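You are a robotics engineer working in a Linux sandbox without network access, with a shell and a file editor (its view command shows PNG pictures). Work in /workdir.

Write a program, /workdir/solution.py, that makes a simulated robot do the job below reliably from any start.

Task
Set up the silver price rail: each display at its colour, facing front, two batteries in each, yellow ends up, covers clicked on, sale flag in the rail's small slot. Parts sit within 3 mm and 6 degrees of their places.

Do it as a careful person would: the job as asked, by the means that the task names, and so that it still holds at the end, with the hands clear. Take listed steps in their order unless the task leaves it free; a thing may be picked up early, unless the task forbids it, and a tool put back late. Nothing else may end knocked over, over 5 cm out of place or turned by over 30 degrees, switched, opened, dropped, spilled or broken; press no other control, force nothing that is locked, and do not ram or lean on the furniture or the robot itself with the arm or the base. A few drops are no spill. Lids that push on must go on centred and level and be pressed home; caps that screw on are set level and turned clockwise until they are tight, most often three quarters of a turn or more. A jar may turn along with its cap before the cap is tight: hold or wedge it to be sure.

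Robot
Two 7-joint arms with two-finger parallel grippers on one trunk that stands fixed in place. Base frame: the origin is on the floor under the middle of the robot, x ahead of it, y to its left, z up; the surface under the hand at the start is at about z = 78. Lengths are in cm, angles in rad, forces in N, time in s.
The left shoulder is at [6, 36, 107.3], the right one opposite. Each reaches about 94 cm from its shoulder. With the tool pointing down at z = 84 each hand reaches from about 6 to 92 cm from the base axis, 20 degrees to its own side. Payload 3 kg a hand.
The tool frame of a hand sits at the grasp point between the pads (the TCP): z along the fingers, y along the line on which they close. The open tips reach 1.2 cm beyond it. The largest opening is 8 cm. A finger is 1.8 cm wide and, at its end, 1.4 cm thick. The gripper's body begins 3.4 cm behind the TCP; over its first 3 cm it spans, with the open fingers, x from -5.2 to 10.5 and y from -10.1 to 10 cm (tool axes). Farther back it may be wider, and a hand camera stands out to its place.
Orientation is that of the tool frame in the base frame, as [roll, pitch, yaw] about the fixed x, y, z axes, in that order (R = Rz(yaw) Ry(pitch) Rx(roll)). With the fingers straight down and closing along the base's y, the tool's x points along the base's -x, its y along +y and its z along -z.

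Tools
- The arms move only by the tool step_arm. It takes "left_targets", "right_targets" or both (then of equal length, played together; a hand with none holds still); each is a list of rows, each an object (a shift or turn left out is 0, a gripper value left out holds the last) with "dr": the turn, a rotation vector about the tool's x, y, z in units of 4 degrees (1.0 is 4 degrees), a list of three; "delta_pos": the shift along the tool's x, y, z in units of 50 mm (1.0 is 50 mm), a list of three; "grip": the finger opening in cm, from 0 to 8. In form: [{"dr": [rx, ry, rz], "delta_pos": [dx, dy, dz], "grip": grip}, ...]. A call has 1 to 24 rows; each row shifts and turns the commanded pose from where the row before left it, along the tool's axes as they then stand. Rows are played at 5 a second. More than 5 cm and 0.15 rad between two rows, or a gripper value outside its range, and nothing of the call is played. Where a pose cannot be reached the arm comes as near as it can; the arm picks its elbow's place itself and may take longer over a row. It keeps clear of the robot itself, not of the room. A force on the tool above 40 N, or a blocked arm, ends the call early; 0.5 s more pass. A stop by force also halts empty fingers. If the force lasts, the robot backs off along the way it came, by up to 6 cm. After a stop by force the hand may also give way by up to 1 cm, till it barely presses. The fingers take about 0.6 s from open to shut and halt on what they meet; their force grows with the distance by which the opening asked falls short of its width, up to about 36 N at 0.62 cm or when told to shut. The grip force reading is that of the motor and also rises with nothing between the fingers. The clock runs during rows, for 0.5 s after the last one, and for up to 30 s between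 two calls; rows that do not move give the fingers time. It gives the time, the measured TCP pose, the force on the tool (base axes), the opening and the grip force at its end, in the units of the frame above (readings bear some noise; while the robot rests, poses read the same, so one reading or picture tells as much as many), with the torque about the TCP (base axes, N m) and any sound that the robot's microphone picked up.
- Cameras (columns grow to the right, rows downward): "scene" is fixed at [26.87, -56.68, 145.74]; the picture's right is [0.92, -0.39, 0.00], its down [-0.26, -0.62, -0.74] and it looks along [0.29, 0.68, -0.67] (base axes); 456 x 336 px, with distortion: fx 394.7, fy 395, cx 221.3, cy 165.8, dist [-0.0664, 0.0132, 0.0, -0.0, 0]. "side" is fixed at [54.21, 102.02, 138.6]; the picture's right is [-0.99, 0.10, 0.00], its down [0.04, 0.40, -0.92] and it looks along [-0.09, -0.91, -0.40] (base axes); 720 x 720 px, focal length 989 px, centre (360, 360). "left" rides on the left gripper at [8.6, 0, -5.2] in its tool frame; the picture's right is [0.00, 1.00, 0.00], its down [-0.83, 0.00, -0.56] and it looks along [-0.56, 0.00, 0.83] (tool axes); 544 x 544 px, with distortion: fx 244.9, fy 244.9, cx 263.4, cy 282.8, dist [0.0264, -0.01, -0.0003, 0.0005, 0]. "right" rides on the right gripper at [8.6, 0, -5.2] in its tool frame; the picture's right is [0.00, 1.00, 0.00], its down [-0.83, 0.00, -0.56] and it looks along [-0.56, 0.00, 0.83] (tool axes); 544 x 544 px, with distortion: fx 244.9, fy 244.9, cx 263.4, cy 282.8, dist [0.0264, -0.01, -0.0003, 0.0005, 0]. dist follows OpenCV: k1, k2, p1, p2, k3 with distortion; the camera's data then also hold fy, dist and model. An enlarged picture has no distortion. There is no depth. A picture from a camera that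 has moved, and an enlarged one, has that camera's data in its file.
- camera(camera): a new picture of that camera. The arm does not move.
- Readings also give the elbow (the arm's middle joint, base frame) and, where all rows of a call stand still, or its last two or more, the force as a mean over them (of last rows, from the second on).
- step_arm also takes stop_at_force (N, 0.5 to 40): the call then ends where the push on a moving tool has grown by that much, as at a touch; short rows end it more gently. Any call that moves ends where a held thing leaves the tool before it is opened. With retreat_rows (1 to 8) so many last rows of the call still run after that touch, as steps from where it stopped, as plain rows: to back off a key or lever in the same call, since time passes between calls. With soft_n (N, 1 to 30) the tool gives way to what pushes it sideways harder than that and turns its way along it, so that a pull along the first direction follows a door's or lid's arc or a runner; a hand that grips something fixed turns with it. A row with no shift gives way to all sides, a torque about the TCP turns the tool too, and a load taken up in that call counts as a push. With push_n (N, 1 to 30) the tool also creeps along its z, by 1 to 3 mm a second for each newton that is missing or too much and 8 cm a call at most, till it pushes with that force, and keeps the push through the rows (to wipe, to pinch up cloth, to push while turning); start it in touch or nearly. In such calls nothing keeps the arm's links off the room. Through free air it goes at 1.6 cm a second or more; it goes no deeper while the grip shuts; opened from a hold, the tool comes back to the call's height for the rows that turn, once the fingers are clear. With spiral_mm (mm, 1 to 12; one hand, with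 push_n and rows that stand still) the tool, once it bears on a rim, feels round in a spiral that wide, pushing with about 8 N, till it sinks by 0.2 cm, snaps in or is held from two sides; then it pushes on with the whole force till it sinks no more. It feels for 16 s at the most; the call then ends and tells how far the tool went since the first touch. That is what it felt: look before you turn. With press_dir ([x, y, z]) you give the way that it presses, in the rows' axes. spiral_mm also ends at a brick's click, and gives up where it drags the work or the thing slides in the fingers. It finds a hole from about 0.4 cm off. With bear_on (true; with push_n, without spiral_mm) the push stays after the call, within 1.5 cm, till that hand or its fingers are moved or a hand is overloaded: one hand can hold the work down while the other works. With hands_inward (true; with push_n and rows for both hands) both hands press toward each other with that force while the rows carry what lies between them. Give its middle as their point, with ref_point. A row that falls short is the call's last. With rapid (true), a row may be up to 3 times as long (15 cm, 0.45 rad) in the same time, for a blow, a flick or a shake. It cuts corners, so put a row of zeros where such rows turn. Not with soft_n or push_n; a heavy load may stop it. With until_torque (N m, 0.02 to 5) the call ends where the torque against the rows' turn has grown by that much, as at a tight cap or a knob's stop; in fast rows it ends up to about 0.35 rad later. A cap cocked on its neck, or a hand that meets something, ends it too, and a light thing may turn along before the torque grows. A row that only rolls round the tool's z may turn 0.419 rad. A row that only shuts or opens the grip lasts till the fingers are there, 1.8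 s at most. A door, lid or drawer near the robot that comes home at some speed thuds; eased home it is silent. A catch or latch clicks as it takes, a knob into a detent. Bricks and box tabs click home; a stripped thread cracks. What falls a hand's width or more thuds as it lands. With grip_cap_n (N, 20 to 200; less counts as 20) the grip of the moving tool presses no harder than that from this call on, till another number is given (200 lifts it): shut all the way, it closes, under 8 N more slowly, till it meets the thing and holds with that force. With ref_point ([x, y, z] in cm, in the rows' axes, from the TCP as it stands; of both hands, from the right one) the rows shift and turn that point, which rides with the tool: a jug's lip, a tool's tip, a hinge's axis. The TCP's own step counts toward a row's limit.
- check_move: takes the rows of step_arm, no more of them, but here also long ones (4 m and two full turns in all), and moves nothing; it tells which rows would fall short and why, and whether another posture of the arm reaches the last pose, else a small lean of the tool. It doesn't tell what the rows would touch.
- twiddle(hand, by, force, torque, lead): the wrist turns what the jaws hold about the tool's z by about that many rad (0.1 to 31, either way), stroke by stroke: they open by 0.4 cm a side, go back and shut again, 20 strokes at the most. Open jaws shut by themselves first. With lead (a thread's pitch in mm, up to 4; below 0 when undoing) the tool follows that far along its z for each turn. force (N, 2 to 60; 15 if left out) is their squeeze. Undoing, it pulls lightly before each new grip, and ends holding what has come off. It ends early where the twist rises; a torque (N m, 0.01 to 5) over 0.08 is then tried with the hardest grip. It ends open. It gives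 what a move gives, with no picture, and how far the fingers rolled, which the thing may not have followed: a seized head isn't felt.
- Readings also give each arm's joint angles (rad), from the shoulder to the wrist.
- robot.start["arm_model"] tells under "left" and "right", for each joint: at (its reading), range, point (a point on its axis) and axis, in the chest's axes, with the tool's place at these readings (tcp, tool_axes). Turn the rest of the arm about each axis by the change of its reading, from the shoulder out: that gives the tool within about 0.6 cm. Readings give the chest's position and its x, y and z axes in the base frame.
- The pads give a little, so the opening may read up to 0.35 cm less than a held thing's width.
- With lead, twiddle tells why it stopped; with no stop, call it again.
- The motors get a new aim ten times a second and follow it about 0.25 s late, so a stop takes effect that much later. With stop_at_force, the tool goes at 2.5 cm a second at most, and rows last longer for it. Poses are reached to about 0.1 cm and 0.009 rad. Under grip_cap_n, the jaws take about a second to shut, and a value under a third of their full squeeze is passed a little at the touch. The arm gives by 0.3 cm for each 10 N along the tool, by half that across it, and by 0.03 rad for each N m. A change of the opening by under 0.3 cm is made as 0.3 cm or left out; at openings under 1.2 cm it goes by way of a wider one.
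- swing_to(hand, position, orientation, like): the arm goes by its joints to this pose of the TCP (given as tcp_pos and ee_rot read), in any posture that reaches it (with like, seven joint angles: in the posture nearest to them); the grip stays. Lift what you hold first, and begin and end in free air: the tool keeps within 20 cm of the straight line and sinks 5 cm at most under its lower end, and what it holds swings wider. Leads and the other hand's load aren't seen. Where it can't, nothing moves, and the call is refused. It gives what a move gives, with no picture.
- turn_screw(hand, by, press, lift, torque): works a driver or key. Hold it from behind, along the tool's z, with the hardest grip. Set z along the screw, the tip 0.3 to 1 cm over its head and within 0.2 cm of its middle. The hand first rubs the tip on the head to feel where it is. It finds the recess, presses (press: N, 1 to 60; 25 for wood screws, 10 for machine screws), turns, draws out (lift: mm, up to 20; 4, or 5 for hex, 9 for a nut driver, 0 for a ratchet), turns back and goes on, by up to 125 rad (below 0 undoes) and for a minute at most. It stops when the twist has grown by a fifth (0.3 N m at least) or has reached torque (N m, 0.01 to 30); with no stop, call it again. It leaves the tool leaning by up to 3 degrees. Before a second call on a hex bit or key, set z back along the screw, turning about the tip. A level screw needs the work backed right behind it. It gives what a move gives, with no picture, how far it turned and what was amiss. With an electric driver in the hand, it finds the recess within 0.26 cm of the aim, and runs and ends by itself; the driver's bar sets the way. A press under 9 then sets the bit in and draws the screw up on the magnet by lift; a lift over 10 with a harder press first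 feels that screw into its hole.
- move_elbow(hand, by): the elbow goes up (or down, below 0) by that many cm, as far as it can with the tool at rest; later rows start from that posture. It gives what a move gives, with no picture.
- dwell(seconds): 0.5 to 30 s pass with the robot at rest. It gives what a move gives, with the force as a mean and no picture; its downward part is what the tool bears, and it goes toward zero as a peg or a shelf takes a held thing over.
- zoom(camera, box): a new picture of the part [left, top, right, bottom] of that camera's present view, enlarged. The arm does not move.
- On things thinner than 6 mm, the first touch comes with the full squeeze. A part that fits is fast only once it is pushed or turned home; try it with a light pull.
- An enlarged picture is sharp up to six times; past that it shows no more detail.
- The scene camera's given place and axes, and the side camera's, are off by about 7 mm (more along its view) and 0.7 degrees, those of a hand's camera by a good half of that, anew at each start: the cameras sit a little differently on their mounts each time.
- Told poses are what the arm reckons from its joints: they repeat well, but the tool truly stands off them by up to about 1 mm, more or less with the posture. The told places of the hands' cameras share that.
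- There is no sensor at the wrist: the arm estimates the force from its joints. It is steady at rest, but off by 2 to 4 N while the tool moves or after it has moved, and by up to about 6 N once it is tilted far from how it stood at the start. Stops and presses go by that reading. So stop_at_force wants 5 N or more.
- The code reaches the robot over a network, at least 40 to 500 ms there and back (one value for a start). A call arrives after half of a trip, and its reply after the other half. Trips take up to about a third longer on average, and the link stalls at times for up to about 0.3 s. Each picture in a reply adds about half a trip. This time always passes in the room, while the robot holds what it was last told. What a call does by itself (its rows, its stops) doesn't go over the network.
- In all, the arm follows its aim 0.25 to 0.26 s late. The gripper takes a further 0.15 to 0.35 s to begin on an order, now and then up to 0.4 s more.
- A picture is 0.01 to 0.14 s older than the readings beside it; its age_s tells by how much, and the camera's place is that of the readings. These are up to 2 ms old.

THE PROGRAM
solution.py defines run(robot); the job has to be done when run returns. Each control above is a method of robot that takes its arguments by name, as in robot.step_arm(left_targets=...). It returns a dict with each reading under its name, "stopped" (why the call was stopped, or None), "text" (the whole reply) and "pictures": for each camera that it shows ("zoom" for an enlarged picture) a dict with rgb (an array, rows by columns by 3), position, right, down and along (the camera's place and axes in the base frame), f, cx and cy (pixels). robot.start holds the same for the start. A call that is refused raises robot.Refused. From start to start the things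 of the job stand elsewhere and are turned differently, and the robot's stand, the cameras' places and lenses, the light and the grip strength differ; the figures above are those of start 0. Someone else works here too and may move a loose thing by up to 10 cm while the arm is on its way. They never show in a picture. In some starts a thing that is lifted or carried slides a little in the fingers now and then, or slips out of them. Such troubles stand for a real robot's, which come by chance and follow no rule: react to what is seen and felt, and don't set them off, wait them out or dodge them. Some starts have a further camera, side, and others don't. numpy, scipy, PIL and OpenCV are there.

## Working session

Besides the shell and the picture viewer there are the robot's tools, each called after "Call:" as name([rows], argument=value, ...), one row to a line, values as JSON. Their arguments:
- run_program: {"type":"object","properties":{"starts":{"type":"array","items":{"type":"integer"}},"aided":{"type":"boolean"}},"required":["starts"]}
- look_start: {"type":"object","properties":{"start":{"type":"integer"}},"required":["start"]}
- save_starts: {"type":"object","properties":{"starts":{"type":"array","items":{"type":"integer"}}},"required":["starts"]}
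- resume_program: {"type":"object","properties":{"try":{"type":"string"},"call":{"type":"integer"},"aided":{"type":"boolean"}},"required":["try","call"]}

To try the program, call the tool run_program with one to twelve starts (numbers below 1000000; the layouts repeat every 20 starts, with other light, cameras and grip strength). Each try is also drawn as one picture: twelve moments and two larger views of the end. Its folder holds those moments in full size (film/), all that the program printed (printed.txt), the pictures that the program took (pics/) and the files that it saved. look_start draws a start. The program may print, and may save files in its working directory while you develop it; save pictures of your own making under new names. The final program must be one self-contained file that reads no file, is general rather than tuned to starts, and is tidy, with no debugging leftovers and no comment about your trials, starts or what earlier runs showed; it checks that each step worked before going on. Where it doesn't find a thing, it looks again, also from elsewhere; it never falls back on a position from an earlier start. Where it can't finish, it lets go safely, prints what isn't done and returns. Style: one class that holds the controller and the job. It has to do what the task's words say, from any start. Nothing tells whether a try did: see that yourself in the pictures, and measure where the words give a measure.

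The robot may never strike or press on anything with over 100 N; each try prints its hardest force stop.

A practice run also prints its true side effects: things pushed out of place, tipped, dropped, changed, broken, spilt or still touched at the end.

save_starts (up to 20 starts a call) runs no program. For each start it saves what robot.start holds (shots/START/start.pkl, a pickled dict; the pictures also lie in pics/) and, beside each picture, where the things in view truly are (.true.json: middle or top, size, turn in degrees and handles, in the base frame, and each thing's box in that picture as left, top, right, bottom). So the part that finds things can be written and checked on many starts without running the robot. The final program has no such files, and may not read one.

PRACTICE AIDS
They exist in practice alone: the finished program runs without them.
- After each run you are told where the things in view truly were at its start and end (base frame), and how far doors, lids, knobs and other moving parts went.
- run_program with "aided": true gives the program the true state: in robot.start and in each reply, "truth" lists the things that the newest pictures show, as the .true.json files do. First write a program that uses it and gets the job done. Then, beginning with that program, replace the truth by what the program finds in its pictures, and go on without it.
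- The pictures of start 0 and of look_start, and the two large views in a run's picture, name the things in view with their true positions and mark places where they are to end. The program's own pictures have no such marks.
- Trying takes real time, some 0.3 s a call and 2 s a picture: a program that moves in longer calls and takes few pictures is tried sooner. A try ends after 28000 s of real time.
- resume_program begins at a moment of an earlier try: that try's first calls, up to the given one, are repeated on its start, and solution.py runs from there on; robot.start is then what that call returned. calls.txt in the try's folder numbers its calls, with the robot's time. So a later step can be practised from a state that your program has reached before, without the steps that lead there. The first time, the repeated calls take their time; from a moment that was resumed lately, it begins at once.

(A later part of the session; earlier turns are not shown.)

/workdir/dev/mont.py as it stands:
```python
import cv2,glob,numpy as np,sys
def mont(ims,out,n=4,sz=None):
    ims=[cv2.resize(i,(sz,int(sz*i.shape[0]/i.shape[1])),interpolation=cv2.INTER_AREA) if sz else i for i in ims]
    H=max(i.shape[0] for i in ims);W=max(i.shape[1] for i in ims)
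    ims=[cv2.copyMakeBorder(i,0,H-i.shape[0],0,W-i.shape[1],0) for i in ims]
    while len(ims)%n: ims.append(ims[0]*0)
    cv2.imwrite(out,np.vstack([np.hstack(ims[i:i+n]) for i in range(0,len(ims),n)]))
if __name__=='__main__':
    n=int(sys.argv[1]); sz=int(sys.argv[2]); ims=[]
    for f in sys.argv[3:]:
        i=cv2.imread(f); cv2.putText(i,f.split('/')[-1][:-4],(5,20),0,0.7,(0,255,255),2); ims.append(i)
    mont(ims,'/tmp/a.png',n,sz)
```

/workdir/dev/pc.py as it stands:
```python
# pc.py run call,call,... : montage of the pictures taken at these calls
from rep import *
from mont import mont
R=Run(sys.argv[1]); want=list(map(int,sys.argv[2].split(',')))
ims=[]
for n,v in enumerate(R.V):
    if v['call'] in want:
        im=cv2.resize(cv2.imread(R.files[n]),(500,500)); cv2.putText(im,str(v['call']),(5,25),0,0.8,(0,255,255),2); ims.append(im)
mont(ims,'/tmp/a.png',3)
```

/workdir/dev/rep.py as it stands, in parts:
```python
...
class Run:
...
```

```bash
cd /workdir/dev; grep -v '^   M' ../runs/050_start10/log.txt | awk '$1=="step" && $2>=310 && $2<=385 || $1!="step"' | sed -n '/FIT battery.*call 31/,/FIT cover.*call 5/p' | cut -c1-200 | head -90; python3 - <<'E'
from rep import *
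R=Run('050_start10')
last=None
for v in R.V:
    T=[(t.get('id',''),np.round(t['centre'],1).tolist()) for t in v['truth'] if t['name']=='battery cover']
    if 200<v['call']<400 and T!=last: print(v['call'],T)
    last=T
E
```

```text
FIT battery [48.89  8.41 78.88] call 317 r passes 3 at [-1.32  0.    0.  ] way [1. 0. 0.] cl [ 0.  0. -1.] c 1.5
  step 318 l 3 [57.48, 20.54, 102.01] F [-0.8, 0.2, -0.2] w 2.03 q [0.1 0.  0.2 2.2 0.  0.9 0.3]  
  step 319 l 9 [36.11, 45.98, 110.04] F [-0.5, 0.3, 0.6] w 2.03 q [-0.2 -0.8 -0.1  2.7 -0.1  1.2 -0.2]  
  step 320 r 15 [48.67, 8.41, 91.38] F [-0.3, 0.0, 2.6] w 6.44 q [-1.2 -1.   1.8  1.9  1.1  1.2  0.1]  
  step 322 r 3 [48.87, 8.45, 81.25] F [1.3, 0.9, 2.1] w 6.44 q [-1.3 -1.2  2.   1.9  1.2  1.1  0. ]  
  step 324 r 5 [48.77, 8.47, 80.61] F [0.8, -0.3, 1.3] w 6.44 q [-1.3 -1.2  2.   1.9  1.2  1.1  0. ] ght hand): the force on the tool changed by as muc 
  step 325 r 1 [48.77, 8.46, 80.61] F [0.7, -0.4, 1.4] w 4.22 q [-1.3 -1.2  2.   1.9  1.2  1.1  0. ]  
  step 326 r 8 [48.75, 8.54, 92.14] F [2.7, -0.8, 0.5] w 4.22 q [-1.2 -1.   1.8  1.9  1.1  1.2  0.1]  
NEXT l passes 2 at [0.82 0.   0.7 ] way [-1.  0.  0.] cl [0. 1. 0.] c 0.7
  step 328 r 14 [50.31, 9.75, 103.41] F [4.6, -1.2, 0.3] w 4.22 q [-1.6 -0.5  2.1  2.2  2.3  1.5 -0.8]  
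  step 329 l 19 [50.24, 32.15, 102.6] F [-1.0, 0.3, -2.5] w 2.34 q [ 0.5  0.3 -0.9  2.3  1.4  2.  -2.6]  
  step 330 l 4 [50.32, 19.28, 102.72] F [-0.7, -0.4, -3.6] w 2.34 q [ 0.7  0.2 -0.8  2.4  1.5  1.7 -2.6]  
  step 332 l 2 [50.23, 13.54, 102.47] F [0.2, 0.0, -2.8] w 2.34 q [ 0.8  0.2 -0.7  2.5  1.7  1.6 -2.6]  
  step 334 l 7 [50.29, 11.93, 102.59] F [-1.0, -0.3, -2.9] w 2.34 q [ 0.8  0.2 -0.7  2.4  1.7  1.6 -2.5]  
  step 335 l 1 [50.29, 11.94, 102.59] F [-0.4, -0.3, -2.7] w 0.93 q [ 0.8  0.2 -0.7  2.4  1.7  1.6 -2.5]  
  step 336 r 1 [50.22, 9.85, 103.34] F [0.7, 0.8, 0.8] w 5.42 q [-1.5 -0.5  2.1  2.2  2.3  1.5 -0.8]  
  step 337 r 7 [50.14, -4.07, 103.39] F [2.0, -0.2, 1.1] w 5.42 q [-1.6 -0.4  1.8  2.4  2.   1.7 -0.9]  
  step 338 r 1 [50.17, -4.1, 103.41] F [1.8, -0.4, 0.7] w 5.42 q [-1.6 -0.4  1.8  2.4  2.   1.7 -0.9]  
  step 339 r 14 [36.14, -46.16, 109.92] F [0.4, -0.1, 1.4] w 5.42 q [-1.3 -1.1  0.7  2.6  0.7  1.5 -1. ]  
NEXT r passes 1 at [ 0.    0.   -1.82] way [0. 0. 1.] cl [-0. -1.  0.] c 1.5
  step 341 l 7 [50.35, 12.51, 103.45] F [-0.1, -1.2, -1.6] w 0.93 q [ 0.9 -0.2 -0.6  2.4  1.   0.8 -1.9]  
  step 342 r 15 [50.27, -3.73, 118.64] F [1.9, -0.7, 1.6] w 2.22 q [-0.9 -0.6  1.1  2.1  1.3  1.4 -1.7]  
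  step 343 r 4 [50.35, 5.08, 109.65] F [1.2, -1.6, 0.0] w 2.22 q [-1.  -0.6  1.5  2.1  1.4  1.2 -1.8]  
  step 345 r 2 [50.25, 8.66, 106.21] F [0.1, -0.5, 0.2] w 2.22 q [-1.1 -0.6  1.6  2.1  1.5  1.1 -1.8]  
  step 347 r 8 [50.36, 10.15, 104.72] F [2.6, 0.3, 0.5] w 2.22 q [-1.2 -0.6  1.7  2.1  1.6  1.1 -1.8]  
  step 348 r 1 [50.33, 10.15, 104.72] F [1.4, 0.2, 0.5] w 0.95 q [-1.2 -0.6  1.7  2.1  1.6  1.1 -1.8]  
  step 349 l 1 [50.33, 12.49, 103.44] F [-1.4, -1.0, -1.5] w 2.13 q [ 0.9 -0.2 -0.6  2.4  1.   0.8 -1.9]  
  step 350 l 7 [50.3, 22.38, 113.35] F [0.3, -1.4, -2.5] w 2.13 q [ 0.7 -0.4 -0.6  2.4  0.6  1.1 -1.7]  
  step 351 l 1 [50.31, 22.35, 113.35] F [0.2, -1.2, -2.3] w 2.13 q [ 0.7 -0.4 -0.6  2.4  0.6  1.1 -1.7]  
  step 352 l 15 [36.01, 46.08, 110.15] F [-0.3, -0.9, 0.5] w 2.13 q [-0.1 -0.8 -0.2  2.7 -0.1  1.2 -0.2]  
NEXT l passes 0 at [0.   0.   1.32] way [ 0.  0. -1.] cl [1. 0. 0.] c 0.0
  step 354 r 15 [50.31, 9.6, 103.27] F [0.9, 0.2, 1.0] w 0.95 q [-1.6 -0.5  2.1  2.2  2.2  1.5 -0.9]  
  step 355 l 19 [50.4, 32.73, 103.22] F [-1.2, -0.7, -2.5] w 2.13 q [ 0.6  0.4 -1.1  2.3  1.4  2.1 -2.7]  
  step 356 l 4 [50.22, 19.68, 103.3] F [-1.9, 0.6, -3.5] w 2.13 q [ 0.9  0.2 -1.   2.4  1.6  1.8 -2.6]  
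  step 358 l 2 [50.28, 15.34, 103.21] F [-1.9, -1.2, -1.8] w 2.13 q [ 1.   0.1 -1.   2.5  1.6  1.6 -2.6]  
  step 360 l 9 [50.34, 12.49, 103.31] F [-1.2, 0.2, -3.5] w 2.13 q [ 1.   0.1 -0.9  2.5  1.7  1.6 -2.6]  
  step 361 l 1 [50.4, 12.51, 103.33] F [0.7, 0.2, -2.5] w 1.04 q [ 1.   0.1 -0.9  2.5  1.7  1.5 -2.6]  
  step 362 r 1 [50.32, 9.57, 103.3] F [0.2, 0.1, 0.6] w 2.15 q [-1.6 -0.5  2.1  2.2  2.2  1.5 -0.9]  
  step 363 r 8 [50.41, -4.39, 103.2] F [3.2, 1.1, 0.8] w 2.15 q [-1.7 -0.3  1.9  2.4  2.   1.7 -0.9]  
  step 364 r 1 [50.34, -4.44, 103.22] F [3.5, 1.4, 1.7] w 2.15 q [-1.7 -0.3  1.9  2.4  2.   1.7 -0.9]  
  step 365 r 14 [35.99, -45.86, 110.06] F [2.5, -0.8, 1.7] w 2.15 q [-1.2 -1.1  0.7  2.6  0.6  1.5 -0.9]  
  step 366 l 19 [57.52, 33.59, 93.67] F [0.4, -0.6, 1.1] w 1.03 q [ 1.2  0.2 -1.1  2.3  0.3  0.8 -0.2]  
  step 368 l 2 [57.4, 30.51, 93.7] F [-1.0, 0.9, 0.3] w 1.03 q [ 1.2  0.2 -1.1  2.3  0.3  0.8 -0.1]  
  step 369 l 1 [57.52, 30.57, 93.26] F [-0.7, -0.1, 0.4] w 1.03 q [ 1.2  0.3 -1.1  2.3  0.3  0.8 -0.1]  
  step 370 l 5 [57.52, 30.56, 92.38] F [-0.6, -0.1, 1.3] w 1.03 q [ 1.1  0.3 -1.   2.3  0.4  0.8 -0.1]  
  step 372 l 5 [57.55, 30.56, 91.54] F [-0.7, 0.6, 1.1] w 1.03 q [ 1.1  0.3 -1.   2.3  0.4  0.8 -0.2]  
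  step 374 l 9 [57.53, 30.56, 89.06] F [-0.6, 0.7, 2.3] w 1.03 q [ 1.1  0.4 -1.   2.3  0.5  0.7 -0.2]  
  step 376 l 1 [57.51, 30.54, 89.07] F [-0.2, -0.4, 1.0] w 2.03 q [ 1.1  0.4 -1.   2.3  0.5  0.7 -0.2]  
  step 377 l 1 [57.62, 30.5, 92.34] F [-0.6, 0.7, 0.4] w 2.03 q [ 1.1  0.3 -1.   2.3  0.4  0.8 -0.2]  
FIT END True 1 ['pass@326 ok', 'pass@339 ok', 'pass@352 ok']
FIT cover [42.45  7.69 80.2 ] call 378 l passes 0 at [0.  0.  0.8] way [ 0.  0. -1.] cl [1. 0. 0.] c 0.0
  step 379 l 14 [42.56, 7.66, 91.46] F [0.7, -0.7, 0.5] w 4.24 q [ 1.4  0.  -0.7  2.5  0.   0.6 -0.9]  
  step 381 l 14 [46.21, 7.72, 101.64] F [-0.4, -0.5, 0.5] w 4.24 q [ 1.3  0.1 -0.7  2.1  0.2  1.2  0.5]  
  step 383 l 6 [37.78, 10.21, 101.33] F [0.1, 0.4, 0.2] w 4.24 q [ 1.2 -0.4 -0.5  2.7 -0.3  0.8  0.4]  
  step 385 l 14 [33.91, 16.04, 92.11] F [-0.3, -1.0, 0.8] w 4.24 q [ 0.9 -0.3 -0.2  2.9 -0.3  0.6  2. ]  
  call 482 swing_to [ 0.75 -0.39 -0.56  2.34 -0.21  1.15  0.3 ] None
  call 506 swing_to [ 0.48 -0.35 -0.31  2.35 -0.12  1.13 -1.77] None
Traceback (most recent call last):
  File "solution.py", line 1435, in fit
    try: super().fit(part,plan); r=part.fitted
         ~~~~~~~~~~~^^^^^^^^^^^
  File "solution.py", line 1298, in fit
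    raise RuntimeError(f"a {part.shape.name} was lost")
RuntimeError: a cover was lost

FIT cover [42.45 19.06 80.23] call 516 l passes 0 at [0.  0.  0.8] way [ 0.  0. -1.] cl [-1.  0.  0.] c 0.0
272 []
```

```bash
cd /workdir/dev; python3 - <<'E'
from rep import *
R=Run('050_start10')
print(R.V[20]['truth'][:2])
last={}
for v in R.V:
    for t in v['truth']:
        if 'cover' in t['name']:
            k=t.get('id') or t.get('body') or t.get('key')
            c=np.round(t['centre'],1)
            if k not in last or norm(last[k]-c)>0.5: print(v['call'],k,c,t.get('tilt'))
            last[k]=c
E
python3 pc.py 050_start10 270,272,274,276,280,284,286,288,290,321,323,380
```

```text
[{'name': 'price display', 'centre': [48.5, 19.1, 82.0], 'size': [8.4, 2.2, 6.8], 'yaw': -90.0, 'tilt': 0, 'foot_top_z': [78.6, 85.4]}, {'name': 'battery', 'centre': [48.0, -1.0, 81.9], 'size': [1.0, 1.0, 4.4], 'yaw': -90.0, 'tilt': 0, 'foot_top_z': [79.7, 84.1]}]
0 None [42.5 19.1 80.4] 0
0 None [42.5  7.7 80.4] 0
0 None [41.4 31.8 80.4] 0
0 None [42.5 19.1 80.4] 0
0 None [42.5  7.7 80.4] 0
0 None [41.4 31.8 80.4] 0
4 None [42.5 19.1 80.4] 0
4 None [42.5  7.7 80.4] 0
4 None [41.4 31.8 80.4] 0
6 None [42.5 19.1 80.4] 0
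6 None [42.5  7.7 80.4] 0
6 None [41.4 31.8 80.4] 0
8 None [42.5 19.1 80.4] 0
8 None [42.5  7.7 80.4] 0
8 None [41.4 31.8 80.4] 0
10 None [42.5 19.1 80.4] 0
10 None [42.5  7.7 80.4] 0
10 None [41.4 31.8 80.4] 0
12 None [42.5 19.1 80.4] 0
12 None [42.5  7.7 80.4] 0
12 None [41.4 31.8 80.4] 0
16 None [42.5 19.1 80.4] 0
16 None [42.5  7.7 80.4] 0
16 None [41.4 31.8 80.4] 0
18 None [42.5 19.1 80.4] 0
18 None [42.5  7.7 80.4] 0
18 None [41.4 31.8 80.4] 0
20 None [42.5 19.1 80.4] 0
20 None [42.5  7.7 80.4] 0
20 None [41.4 31.8 80.4] 0
22 None [42.5 19.1 80.4] 0
22 None [42.5  7.7 80.4] 0
22 None [41.4 31.8 80.4] 0
24 None [42.5 19.1 80.4] 0
24 None [42.5  7.7 80.4] 0
24 None [41.4 31.8 80.4] 0
28 None [42.5 19.1 80.4] 0
28 None [42.5  7.7 80.4] 0
28 None [41.4 31.8 80.4] 0
30 None [42.5 19.1 80.4] 0
30 None [42.5  7.7 80.4] 0
30 None [41.4 31.8 80.4] 0
35 None [42.5 19.1 80.4] 0
35 None [42.5  7.7 80.4] 0
35 None [41.4 31.8 80.4] 0
39 None [42.5 19.1 80.4] 0
39 None [42.5  7.7 80.4] 0
39 None [41.4 31.8 80.4] 0
41 None [42.5 19.1 80.4] 0
41 None [42.5  7.7 80.4] 0
41 None [41.4 31.8 80.4] 0
43 None [42.5 19.1 80.4] 0
43 None [42.5  7.7 80.4] 0
43 None [41.4 31.8 80.4] 0
45 None [42.5 19.1 80.4] 0
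45 None [42.5  7.7 80.4] 0
45 None [41.4 31.8 80.4] 0
47 None [42.5 19.1 80.4] 0
47 None [42.5  7.7 80.4] 0
47 None [41.4 31.8 80.4] 0
50 None [42.5 19.1 80.4] 0
50 None [42.5  7.7 80.4] 0
50 None [41.4 31.8 80.4] 0
52 None [42.5 19.1 80.4] 0
52 None [42.5  7.7 80.4] 0
52 None [41.4 31.8 80.4] 0
54 None [42.5 19.1 80.4] 0
54 None [42.5  7.7 80.4] 0
54 None [41.4 31.8 80.4] 0
62 None [42.5 19.1 80.4] 0
62 None [42.5  7.7 80.4] 0
62 None [41.4 31.8 80.4] 0
64 None [42.5 19.1 80.4] 0
64 None [42.5  7.7 80.4] 0
64 None [41.4 31.8 80.4] 0
66 None [42.5 19.1 80.4] 0
66 None [42.5  7.7 80.4] 0
66 None [41.4 31.8 80.4] 0
68 None [42.5 19.1 80.4] 0
68 None [42.5  7.7 80.4] 0
68 None [41.4 31.8 80.4] 0
70 None [42.5 19.1 80.4] 0
70 None [42.5  7.7 80.4] 0
70 None [41.4 31.8 80.4] 0
72 None [42.5 19.1 80.4] 0
72 None [42.5  7.7 80.4] 0
72 None [41.4 31.8 80.4] 0
74 None [42.5 19.1 80.4] 0
74 None [42.5  7.7 80.4] 0
74 None [41.4 31.8 80.4] 0
76 None [42.5 19.1 80.4] 0
76 None [42.5  7.7 80.4] 0
76 None [41.4 31.8 80.4] 0
81 None [42.5 19.1 80.4] 0
81 None [42.5  7.7 80.4] 0
81 None [41.4 31.8 80.4] 0
85 None [42.5 19.1 80.4] 0
85 None [42.5  7.7 80.4] 0
85 None [41.4 31.8 80.4] 0
87 None [42.5 19.1 80.4] 0
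87 None [42.5  7.7 80.4] 0
87 None [41.4 31.8 80.4] 0
89 None [42.5 19.1 80.4] 0
89 None [42.5  7.7 80.4] 0
89 None [41.4 31.8 80.4] 0
92 None [42.5 19.1 80.4] 0
92 None [42.5  7.7 80.4] 0
92 None [41.4 31.8 80.4] 0
94 None [42.5 19.1 80.4] 0
94 None [42.5  7.7 80.4] 0
94 None [41.4 31.8 80.4] 0
96 None [42.5 19.1 80.4] 0
96 None [42.5  7.7 80.4] 0
96 None [41.4 31.8 80.4] 0
101 None [42.5 19.1 80.4] 0
101 None [42.5  7.7 80.4] 0
101 None [41.4 31.8 80.4] 0
105 None [42.5 19.1 80.4] 0
105 None [42.5  7.7 80.4] 0
105 None [41.4 31.8 80.4] 0
107 None [42.5 19.1 80.4] 0
107 None [42.5  7.7 80.4] 0
107 None [41.4 31.8 80.4] 0
109 None [42.5 19.1 80.4] 0
109 None [42.5  7.7 80.4] 0
109 None [41.4 31.8 80.4] 0
112 None [42.5 19.1 80.4] 0
112 None [42.5  7.7 80.4] 0
112 None [41.4 31.8 80.4] 0
114 None [42.5 19.1 80.4] 0
114 None [42.5  7.7 80.4] 0
114 None [41.4 31.8 80.4] 0
116 None [42.5 19.1 80.4] 0
116 None [42.5  7.7 80.4] 0
116 None [41.4 31.8 80.4] 0
124 None [42.5 19.1 80.4] 0
124 None [42.5  7.7 80.4] 0
124 None [41.4 31.8 80.4] 0
126 None [42.5 19.1 80.4] 0
126 None [42.5  7.7 80.4] 0
126 None [41.4 31.8 80.4] 0
128 None [42.5 19.1 80.4] 0
128 None [42.5  7.7 80.4] 0
128 None [41.4 31.8 80.4] 0
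130 None [42.5 19.1 80.4] 0
130 None [42.5  7.7 80.4] 0
130 None [41.4 31.8 80.4] 0
132 None [42.5 19.1 80.4] 0
132 None [42.5  7.7 80.4] 0
132 None [41.4 31.8 80.4] 0
134 None [42.5 19.1 80.4] 0
134 None [42.5  7.7 80.4] 0
134 None [41.4 31.8 80.4] 0
136 None [42.5 19.1 80.4] 0
136 None [42.5  7.7 80.4] 0
136 None [41.4 31.8 80.4] 0
138 None [42.5 19.1 80.4] 0
138 None [42.5  7.7 80.4] 0
138 None [41.4 31.8 80.4] 0
143 None [42.5 19.1 80.4] 0
143 None [42.5  7.7 80.4] 0
143 None [41.4 31.8 80.4] 0
147 None [42.5 19.1 80.4] 0
147 None [42.5  7.7 80.4] 0
147 None [41.4 31.8 80.4] 0
149 None [42.5 19.1 80.4] 0
149 None [42.5  7.7 80.4] 0
149 None [41.4 31.8 80.4] 0
151 None [42.5 19.1 80.4] 0
151 None [42.5  7.7 80.4] 0
151 None [41.4 31.8 80.4] 0
154 None [42.5 19.1 80.4] 0
154 None [42.5  7.7 80.4] 0
154 None [41.4 31.8 80.4] 0
156 None [42.5 19.1 80.4] 0
156 None [42.5  7.7 80.4] 0
156 None [41.4 31.8 80.4] 0
158 None [42.5 19.1 80.4] 0
158 None [42.5  7.7 80.4] 0
158 None [41.4 31.8 80.4] 0
166 None [42.5 19.1 80.4] 0
166 None [42.5  7.7 80.4] 0
166 None [41.4 31.8 80.4] 0
168 None [42.5 19.1 80.4] 0
168 None [42.5  7.7 80.4] 0
168 None [41.4 31.8 80.4] 0
170 None [42.5 19.1 80.4] 0
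170 None [42.5  7.7 80.4] 0
170 None [41.4 31.8 80.4] 0
172 None [42.5 19.1 80.4] 0
172 None [42.5  7.7 80.4] 0
172 None [41.4 31.8 80.4] 0
174 None [42.5 19.1 80.4] 0
174 None [42.5  7.7 80.4] 0
174 None [41.4 31.8 80.4] 0
176 None [42.5 19.1 80.4] 0
176 None [42.5  7.7 80.4] 0
176 None [41.4 31.8 80.4] 0
178 None [42.5 19.1 80.4] 0
178 None [42.5  7.7 80.4] 0
178 None [41.4 31.8 80.4] 0
180 None [42.5 19.1 80.4] 0
180 None [42.5  7.7 80.4] 0
180 None [41.4 31.8 80.4] 0
185 None [42.5 19.1 80.4] 0
185 None [42.5  7.7 80.4] 0
185 None [41.4 31.8 80.4] 0
189 None [42.5 19.1 80.4] 0
189 None [42.5  7.7 80.4] 0
189 None [41.4 31.8 80.4] 0
191 None [42.5 19.1 80.4] 0
191 None [42.5  7.7 80.4] 0
191 None [41.4 31.8 80.4] 0
193 None [42.5 19.1 80.4] 0
193 None [42.5  7.7 80.4] 0
193 None [41.4 31.8 80.4] 0
196 None [42.5 19.1 80.4] 0
196 None [42.5  7.7 80.4] 0
196 None [41.4 31.8 80.4] 0
198 None [42.5 19.1 80.4] 0
198 None [42.5  7.7 80.4] 0
198 None [41.4 31.8 80.4] 0
200 None [42.5 19.1 80.4] 0
200 None [42.5  7.7 80.4] 0
200 None [41.4 31.8 80.4] 0
205 None [42.5 19.1 80.4] 0
205 None [42.5  7.7 80.4] 0
205 None [41.4 31.8 80.4] 0
209 None [42.5 19.1 80.4] 0
209 None [42.5  7.7 80.4] 0
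209 None [41.4 31.8 80.4] 0
211 None [42.5 19.1 80.4] 0
211 None [42.5  7.7 80.4] 0
211 None [41.4 31.8 80.4] 0
213 None [42.5 19.1 80.4] 0
213 None [42.5  7.7 80.4] 0
213 None [41.4 31.8 80.4] 0
216 None [42.5 19.1 80.4] 0
216 None [42.5  7.7 80.4] 0
216 None [41.4 31.8 80.4] 0
220 None [42.5 19.1 80.4] 0
220 None [42.5  7.7 80.4] 0
220 None [41.4 31.8 80.4] 0
222 None [42.5 19.1 80.4] 0
222 None [42.5  7.7 80.4] 0
222 None [41.4 31.8 80.4] 0
230 None [42.5 19.1 80.4] 0
230 None [42.5  7.7 80.4] 0
230 None [41.4 31.8 80.4] 0
232 None [42.5 19.1 80.4] 0
232 None [42.5  7.7 80.4] 0
232 None [41.4 31.8 80.4] 0
234 None [42.5 19.1 80.4] 0
234 None [42.5  7.7 80.4] 0
234 None [41.4 31.8 80.4] 0
236 None [42.5 19.1 80.4] 0
236 None [42.5  7.7 80.4] 0
236 None [41.4 31.8 80.4] 0
238 None [42.5 19.1 80.4] 0
238 None [42.5  7.7 80.4] 0
238 None [41.4 31.8 80.4] 0
240 None [42.5 19.1 80.4] 0
240 None [42.5  7.7 80.4] 0
240 None [41.4 31.8 80.4] 0
242 None [42.5 19.1 80.4] 0
242 None [42.5  7.7 80.4] 0
242 None [41.4 31.8 80.4] 0
244 None [42.5 19.1 80.4] 0
244 None [42.5  7.7 80.4] 0
244 None [41.4 31.8 80.4] 0
249 None [42.5 19.1 80.4] 0
249 None [42.5  7.7 80.4] 0
249 None [41.4 31.8 80.4] 0
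253 None [42.5 19.1 80.4] 0
253 None [42.5  7.7 80.4] 0
253 None [41.4 31.8 80.4] 0
255 None [42.5 19.1 80.4] 0
255 None [42.5  7.7 80.4] 0
255 None [41.4 31.8 80.4] 0
257 None [42.5 19.1 80.4] 0
257 None [42.5  7.7 80.4] 0
257 None [41.4 31.8 80.4] 0
260 None [42.5 19.1 80.4] 0
260 None [42.5  7.7 80.4] 0
260 None [41.4 31.8 80.4] 0
262 None [42.5 19.1 80.4] 0
262 None [42.5  7.7 80.4] 0
262 None [41.4 31.8 80.4] 0
264 None [42.5 19.1 80.4] 0
264 None [42.5  7.7 80.4] 0
264 None [41.4 31.8 80.4] 0
```

View /tmp/a.png

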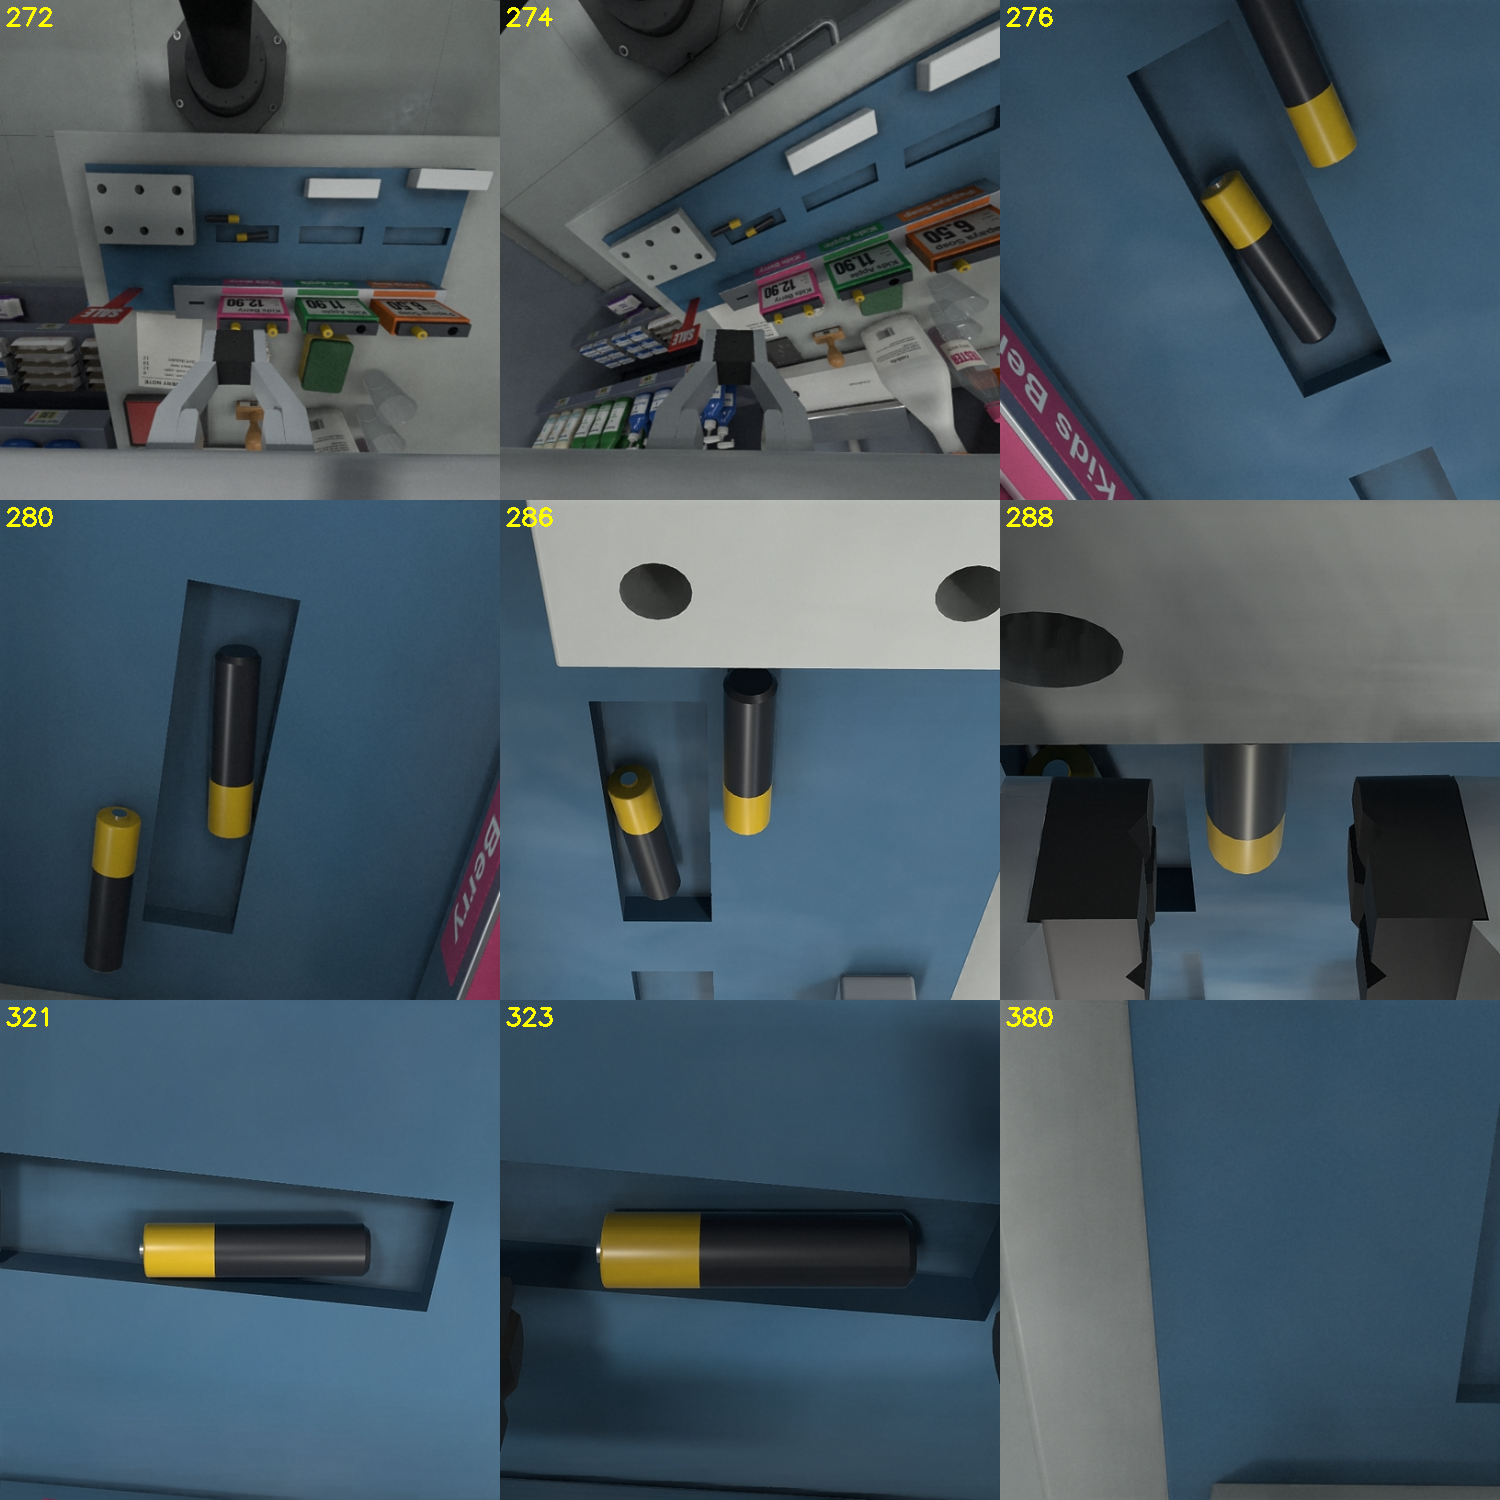

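```bash
cd /workdir/dev; sed -n '/FIT cover.*call 50[0-9]/,/FIT END True/p' ../runs/050_start6/log.txt | cut -c1-210 | head -75
```

```text
FIT cover [39.24 16.54 80.08] call 500 l passes 1 at [ 0.    3.   -0.75] way [0. 0. 1.] cl [1. 0. 0.] c 3.0
  step 501 l 17 [36.75, 14.29, 93.11] F [3.6, 1.9, -0.7] w 4.23 q [-0.4 -0.8  1.3  2.9  1.1  0.5 -0.9]  
   M225 cover  [502] r 0.71 moved [ 0.5  -0.32 -0.32  9.75  6.44  3.57] err [  0.54  -0.28  -0.44  -6.69 163.38 160.  ] 
  step 503 l 3 [41.18, 13.52, 82.48] F [1.5, 1.2, 0.2] w 4.23 q [-1.  -0.8  1.9  2.6  1.1  0.5 -0.8]  
   M226 cover  [504] r 0.66 moved [-0.08  0.04 -0.38  7.55  4.31  4.02] err [  0.46  -0.24  -0.82  47.22 159.9  160.  ] 
  step 505 l 9 [41.4, 13.72, 81.58] F [2.3, 1.1, -0.7] w 4.23 q [-1.  -0.8  2.   2.6  1.1  0.6 -0.8] ft hand): the force on the tool passed its limit a 
  step 506 l 4 [39.0, 10.94, 93.18] F [3.9, 3.3, -0.2] w 4.23 q [-0.6 -0.9  1.5  2.6  0.8  0.9 -0.6]  
  step 507 l 8 [43.55, 16.3, 101.99] F [2.3, 2.7, -1.4] w 4.23 q [-1.  -0.7  1.3  2.3  0.7  1.5 -0.1]  
  step 509 l 6 [35.06, 18.69, 101.59] F [2.2, 3.3, 0.5] w 4.23 q [-0.4 -1.   0.9  2.8  0.9  1.2 -0.6]  
  step 511 l 14 [38.96, 16.39, 92.82] F [1.9, 2.1, -0.8] w 4.23 q [-0.8 -1.2  1.4  2.6  1.2  1.2  0.9]  
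  step 513 l 10 [38.79, 16.37, 92.94] F [1.6, 1.1, -1.0] w 4.23 q [-0.7 -1.   1.4  2.7  1.2  1.  -0.2]  
  step 515 l 12 [38.98, 16.37, 92.98] F [2.6, 2.0, 1.1] w 4.23 q [-0.6 -0.7  1.3  2.7  1.   0.9 -1.6]  
  step 517 l 12 [38.83, 16.37, 92.86] F [1.7, 3.7, 0.2] w 4.23 q [-0.6 -0.5  1.1  2.7  0.7  0.9 -2.8]  
   M227 cover  [512, 514, 516, 518] r 0.79 moved [-0.    0.01  0.01  0.8  -0.38  0.17] err [  0.03   0.01  -0.13 -81.9  160.51 160.  ] 
FIT END False 0 ['STOP@505  stop); the commanded pose is now the measured one', 'nograsp@505', 'refind@506 [-18.3   0.5  -0.8] up-0.9']
FIT cover [39.23 16.51 80.07] call 518 r passes 1 at [ 0.   -3.   -0.75] way [0. 0. 1.] cl [-1.  0.  0.] c 3.0
  step 519 l 3 [38.87, 16.44, 102.01] F [1.7, 2.1, -1.8] w 4.23 q [-0.5 -0.7  0.9  2.6  0.6  1.2 -2.8]  
  step 520 l 24 [36.12, 46.01, 110.0] F [2.6, 2.7, -1.4] w 4.23 q [-1.3 -1.1  0.8  2.6  0.7  1.5 -1. ]  
  step 521 r 20 [32.38, 18.63, 92.93] F [0.7, 1.6, -0.4] w 4.14 q [ 0.3  0.5  1.   2.  -1.   1.  -0.5]  
   M228 cover  [522] r 0.60 moved [-0.02  0.29 -0.06 -5.18 -2.23 -1.93] err [  0.01   0.3   -0.19  69.82 157.63 160.  ] 
  step 523 r 3 [36.36, 19.2, 81.68] F [1.3, 1.5, -2.1] w 4.14 q [ 0.4  0.8  0.8  1.9 -1.2  1.  -0.4]  
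   M229 cover  [524] r 0.63 moved [-0.35  0.27 -0.21 -5.98  3.34 -1.77] err [ -0.34   0.57  -0.4   32.9  158.25 160.  ] 
  step 525 r 8 [36.77, 19.32, 80.04] F [0.5, 0.3, -1.3] w 4.14 q [ 0.5  0.9  0.8  1.8 -1.2  1.1 -0.4] ght hand): the force on the tool changed by as muc 
  step 526 r 4 [32.48, 21.77, 92.52] F [1.7, 0.4, -0.9] w 4.14 q [ 0.5  0.7  0.9  1.7 -1.   1.3 -0.5]  
  step 527 r 3 [32.46, 21.76, 100.68] F [0.4, -0.8, 0.5] w 4.14 q [ 0.4  0.6  1.   1.7 -0.9  1.4 -0.6]   (row 3: the arm would meet the other arm; short by 1.3 cm and 0.0 rad)
  step 528 r 20 [32.5, 21.69, 100.69] F [1.1, -2.3, -1.4] w 4.14 q [ 0.4  0.6  1.   1.7 -0.9  1.4 -0.6]   (row 1: the arm would meet the other arm; short by 3.3 cm and 0.105 rad)
  step 529 l 8 [38.02, 38.04, 107.87] F [7.6, 3.7, 0.0] w 4.23 q [-0.8 -0.8  0.6  2.6  0.4  1.3 -0.5] ght hand): the force on the tool passed its limit   (row 4: the arm would meet the other arm; short by 2.5 c
  step 531 l 6 [37.77, 37.17, 107.48] F [9.8, 18.5, 4.4] w 4.23 q [-0.7 -0.8  0.6  2.7  0.4  1.3 -0.5]   (row 1: the arm would meet the other arm; short by 1.7 cm and 0.052 rad)
  step 532 l 5 [37.79, 37.16, 107.47] F [10.4, 18.3, 3.9] w 4.23 q [-0.7 -0.8  0.6  2.7  0.4  1.3 -0.5]   (row 1: the arm would meet the other arm; short by 3.8 cm and 0.105 rad)
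  step 534 l 10 [37.79, 37.16, 107.47] F [10.4, 18.3, 3.9] w 4.23 q [-0.7 -0.8  0.6  2.7  0.4  1.3 -0.5]   (row 1: the arm would meet the other arm; short by 2.5 cm and 0.122 rad)
  step 535 l 10 [37.79, 37.16, 107.47] F [10.4, 18.3, 3.8] w 4.23 q [-0.7 -0.8  0.6  2.7  0.4  1.3 -0.5]   (row 1: the arm would meet the other arm; short by 2.5 cm and 0.122 rad)
  step 537 l 7 [37.79, 37.16, 107.47] F [10.4, 18.3, 3.9] w 4.23 q [-0.7 -0.8  0.6  2.7  0.4  1.3 -0.5]   (row 1: the arm would meet the other arm; short by 3.6 cm and 0.017 rad)
  step 538 l 7 [37.79, 37.16, 107.47] F [10.3, 18.3, 3.9] w 4.23 q [-0.7 -0.8  0.6  2.7  0.4  1.3 -0.5]   (row 1: the arm would meet the other arm; short by 3.6 cm and 0.017 rad)
  step 540 l 12 [37.79, 37.16, 107.47] F [10.4, 18.3, 3.8] w 4.23 q [-0.7 -0.8  0.6  2.7  0.4  1.3 -0.5]   (row 1: the arm would meet the other arm; short by 2.1 cm and 0.122 rad)
  step 541 l 12 [37.79, 37.16, 107.47] F [10.4, 18.3, 3.9] w 4.23 q [-0.7 -0.8  0.6  2.7  0.4  1.3 -0.5]   (row 1: the arm would meet the other arm; short by 2.1 cm and 0.122 rad)
  step 543 l 24 [37.78, 37.12, 107.48] F [10.9, 19.0, 3.9] w 4.23 q [-0.7 -0.8  0.6  2.7  0.4  1.3 -0.5]   (row 1: the arm would meet the other arm; short by 1.0 cm and 0.105 rad)
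  step 544 l 24 [37.78, 37.09, 107.5] F [10.9, 18.9, 3.9] w 4.23 q [-0.7 -0.8  0.6  2.7  0.4  1.3 -0.5]   (row 1: the arm would meet the other arm; short by 1.1 cm and 0.122 rad)
   M230 cover  [536, 539, 542, 545] r 0.91 moved [-0.   -0.03 -0.04 -0.27 -0.82  0.16] err [  0.01  -0.01  -0.22 -85.74 159.04 160.  ] 
FIT END False 0 ['nograsp@525', 'LIMIT@527 (row 3: the arm would meet the other arm', 'LIMIT@528 (row 1: the arm would meet the other arm', 'LIMIT@529 (row 4: the arm would meet the other arm', 'STOP@529  stop)
FIT cover [39.21 16.49 79.98] call 545 r passes 1 at [ 0.    3.   -0.75] way [0. 0. 1.] cl [-1.  0.  0.] c 3.0
  step 546 l 1 [37.78, 37.09, 107.5] F [10.8, 18.9, 4.0] w 4.23 q [-0.7 -0.8  0.6  2.7  0.4  1.3 -0.5]  
  step 547 l 3 [36.03, 45.56, 110.04] F [1.6, 2.4, -0.4] w 4.23 q [-0.8 -0.9  0.4  2.7  0.3  1.3 -0.7]  
  step 548 r 3 [36.26, 14.25, 93.08] F [0.9, 2.1, 0.6] w 4.14 q [ 0.2  0.4  1.   2.1 -1.   0.9 -0.5]  
   M231 cover  [549] r 0.80 moved [ 0.11  0.21  0.09  1.62  1.71 -0.08] err [  0.12   0.21  -0.13 -76.58 160.73 160.  ] 
  step 550 r 3 [40.21, 14.27, 83.2] F [1.0, -0.8, -0.8] w 4.14 q [ 0.3  0.7  0.8  2.  -1.2  0.8 -0.4]  
   M232 cover  [551] r 0.81 moved [ 0.04 -0.05  0.08 -0.49 -0.55 -0.23] err [  0.16   0.16  -0.05 -79.79 160.21 160.  ] 
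  step 552 r 7 [40.98, 14.44, 81.59] F [0.9, 1.2, -0.8] w 4.14 q [ 0.3  0.7  0.7  2.  -1.3  0.8 -0.4]  
  step 553 r 1 [40.96, 14.43, 81.59] F [1.0, 0.9, -0.9] w 2.13 q [ 0.3  0.7  0.7  2.  -1.3  0.8 -0.4]  
  step 554 r 9 [36.51, 14.32, 93.96] F [2.8, -0.1, -0.4] w 2.13 q [ 0.1  0.4  1.   2.1 -1.   0.8 -0.6]  
   M233 cover HELD [555] r 0.82 moved [0.   0.05 0.06 0.29 0.22 0.01] err [  0.13   0.14   0.04 -78.48 160.43 161.  ] [-3.   -0.05  0.77]
NEXT l passes 0 at [0.  0.  0.8] way [ 0.  0. -1.] cl [-1.  0.  0.] c 0.0
  step 556 r 24 [45.89, 11.94, 102.68] F [3.9, 2.4, 1.2] w 2.13 q [-0.6  0.9  1.4  2.4 -0.1 -0.2  0.9]  
  step 557 r 11 [50.2, 10.79, 106.58] F [3.2, 4.1, 4.8] w 2.13 q [-0.7  1.6  1.6  2.3  0.3 -0.1  1.3]  
  step 558 l 19 [50.11, 32.27, 103.45] F [1.0, 4.6, -3.1] w 3.42 q [-0.5  0.2  0.1  2.3  1.2  1.8 -2.6]  
  step 559 l 4 [50.09, 19.41, 103.47] F [1.6, 6.6, -5.0] w 3.42 q [-0.3  0.1  0.2  2.5  1.5  1.6 -2.6]  
   M234 cover  [560] r 0.93 moved [ 0.07  0.01 -0.16  0.51 -0.22 -0.34] err [  0.02   0.07  -0.08 -11.65  89.8   91.  ] 
  step 561 l 2 [50.18, 14.37, 103.43] F [0.9, 5.6, -1.4] w 3.42 q [-0.2  0.1  0.3  2.5  1.6  1.5 -2.5]  
   M235 cover  [562] r 0.92 moved [-0.02  0.02  0.   -0.08 -0.    0.17] err [  0.     0.09  -0.08 -11.49  89.89  91.  ] 
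  step 563 l 8 [50.21, 12.23, 103.46] F [2.2, 3.8, -2.0] w 3.42 q [-0.2  0.1  0.3  2.5  1.6  1.5 -2.6]  
  step 564 l 1 [50.19, 12.23, 103.46] F [1.8, 3.9, -2.2] w 2.13 q [-0.2  0.1  0.3  2.5  1.6  1.5 -2.6]  
  step 565 r 1 [50.24, 10.81, 106.57] F [2.0, 4.4, 3.2] w 3.33 q [-0.7  1.6  1.6  2.3  0.3 -0.1  1.3]  
  step 566 r 7 [50.24, -3.22, 106.53] F [4.2, 3.8, 3.0] w 3.33 q [-1.1  1.5  1.6  2.5  0.2  0.2  1.4]  
  step 567 r 1 [50.25, -3.19, 106.54] F [4.9, 3.2, 2.4] w 3.33 q [-1.1  1.5  1.6  2.5  0.2  0.2  1.4]  
  step 568 r 19 [35.88, -46.03, 109.98] F [-0.2, 0.7, 0.9] w 3.33 q [-2.3  1.3  2.3  2.6 -0.8  1.6  0.4]  
  step 569 l 14 [54.63, 18.43, 92.05] F [2.7, 3.4, -0.3] w 2.13 q [ 0.   0.1  0.3  2.3 -0.1  0.7 -1.2]  
   M236 cover HELD [570] r 0.93 moved [-0.04  0.    0.08 -0.37 -0.16 -0.08] err [0.02 0.07 0.1  0.38 0.48 1.  ] [-0.01  0.02  0.72]
   M237 display  [570] r 0.71 moved [-0.07  0.05  0.19 -0.2   0.7  -0.  ] err [-0.01  0.09  0.06  0.2   0.46  0.  ] 
  step 571 l 3 [57.57, 18.55, 92.64] F [2.5, 0.9, -0.1] w 2.13 q [-0.   0.2  0.4  2.2 -0.1  0.7 -1.2]  
  step 572 l 1 [57.51, 18.57, 92.5] F [2.3, 2.4, 0.8] w 2.13 q [-0.   0.2  0.4  2.2 -0.1  0.7 -1.2]  
  step 573 l 5 [57.51, 18.58, 91.93] F [0.0, 3.6, 0.3] w 2.13 q [-0.   0.2  0.4  2.2 -0.1  0.7 -1.1]  
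   M238 cover HELD [574] r 0.92 moved [-0.03 -0.    0.02  0.04 -0.12 -0.09] err [-0.    0.04  0.09  0.47  0.14  1.  ] [-0.04  0.02  0.75]
   M239 display  [570, 574] r 0.68 moved [ 0.02 -0.06 -0.05 -0.48 -0.09 -0.29] err [ 0.01  0.03  0.01 -0.09  0.11  0.  ] 
  step 575 l 5 [57.53, 18.6, 90.95] F [1.1, 1.7, -1.3] w 2.13 q [-0.   0.2  0.4  2.2 -0.1  0.7 -1.2]  
   M240 cover HELD [576] r 0.92 moved [ 0.   -0.    0.    0.05 -0.02  0.01] err [ 0.02  0.08  0.02 -0.03  0.47  1.  ] [-0.03  0.02  0.75]
   M241 display  [570, 576] r 0.67 moved [ 0.   -0.02 -0.01 -0.29 -0.02 -0.07] err [ 0.02  0.01  0.   -0.16  0.35  0.  ] 
```

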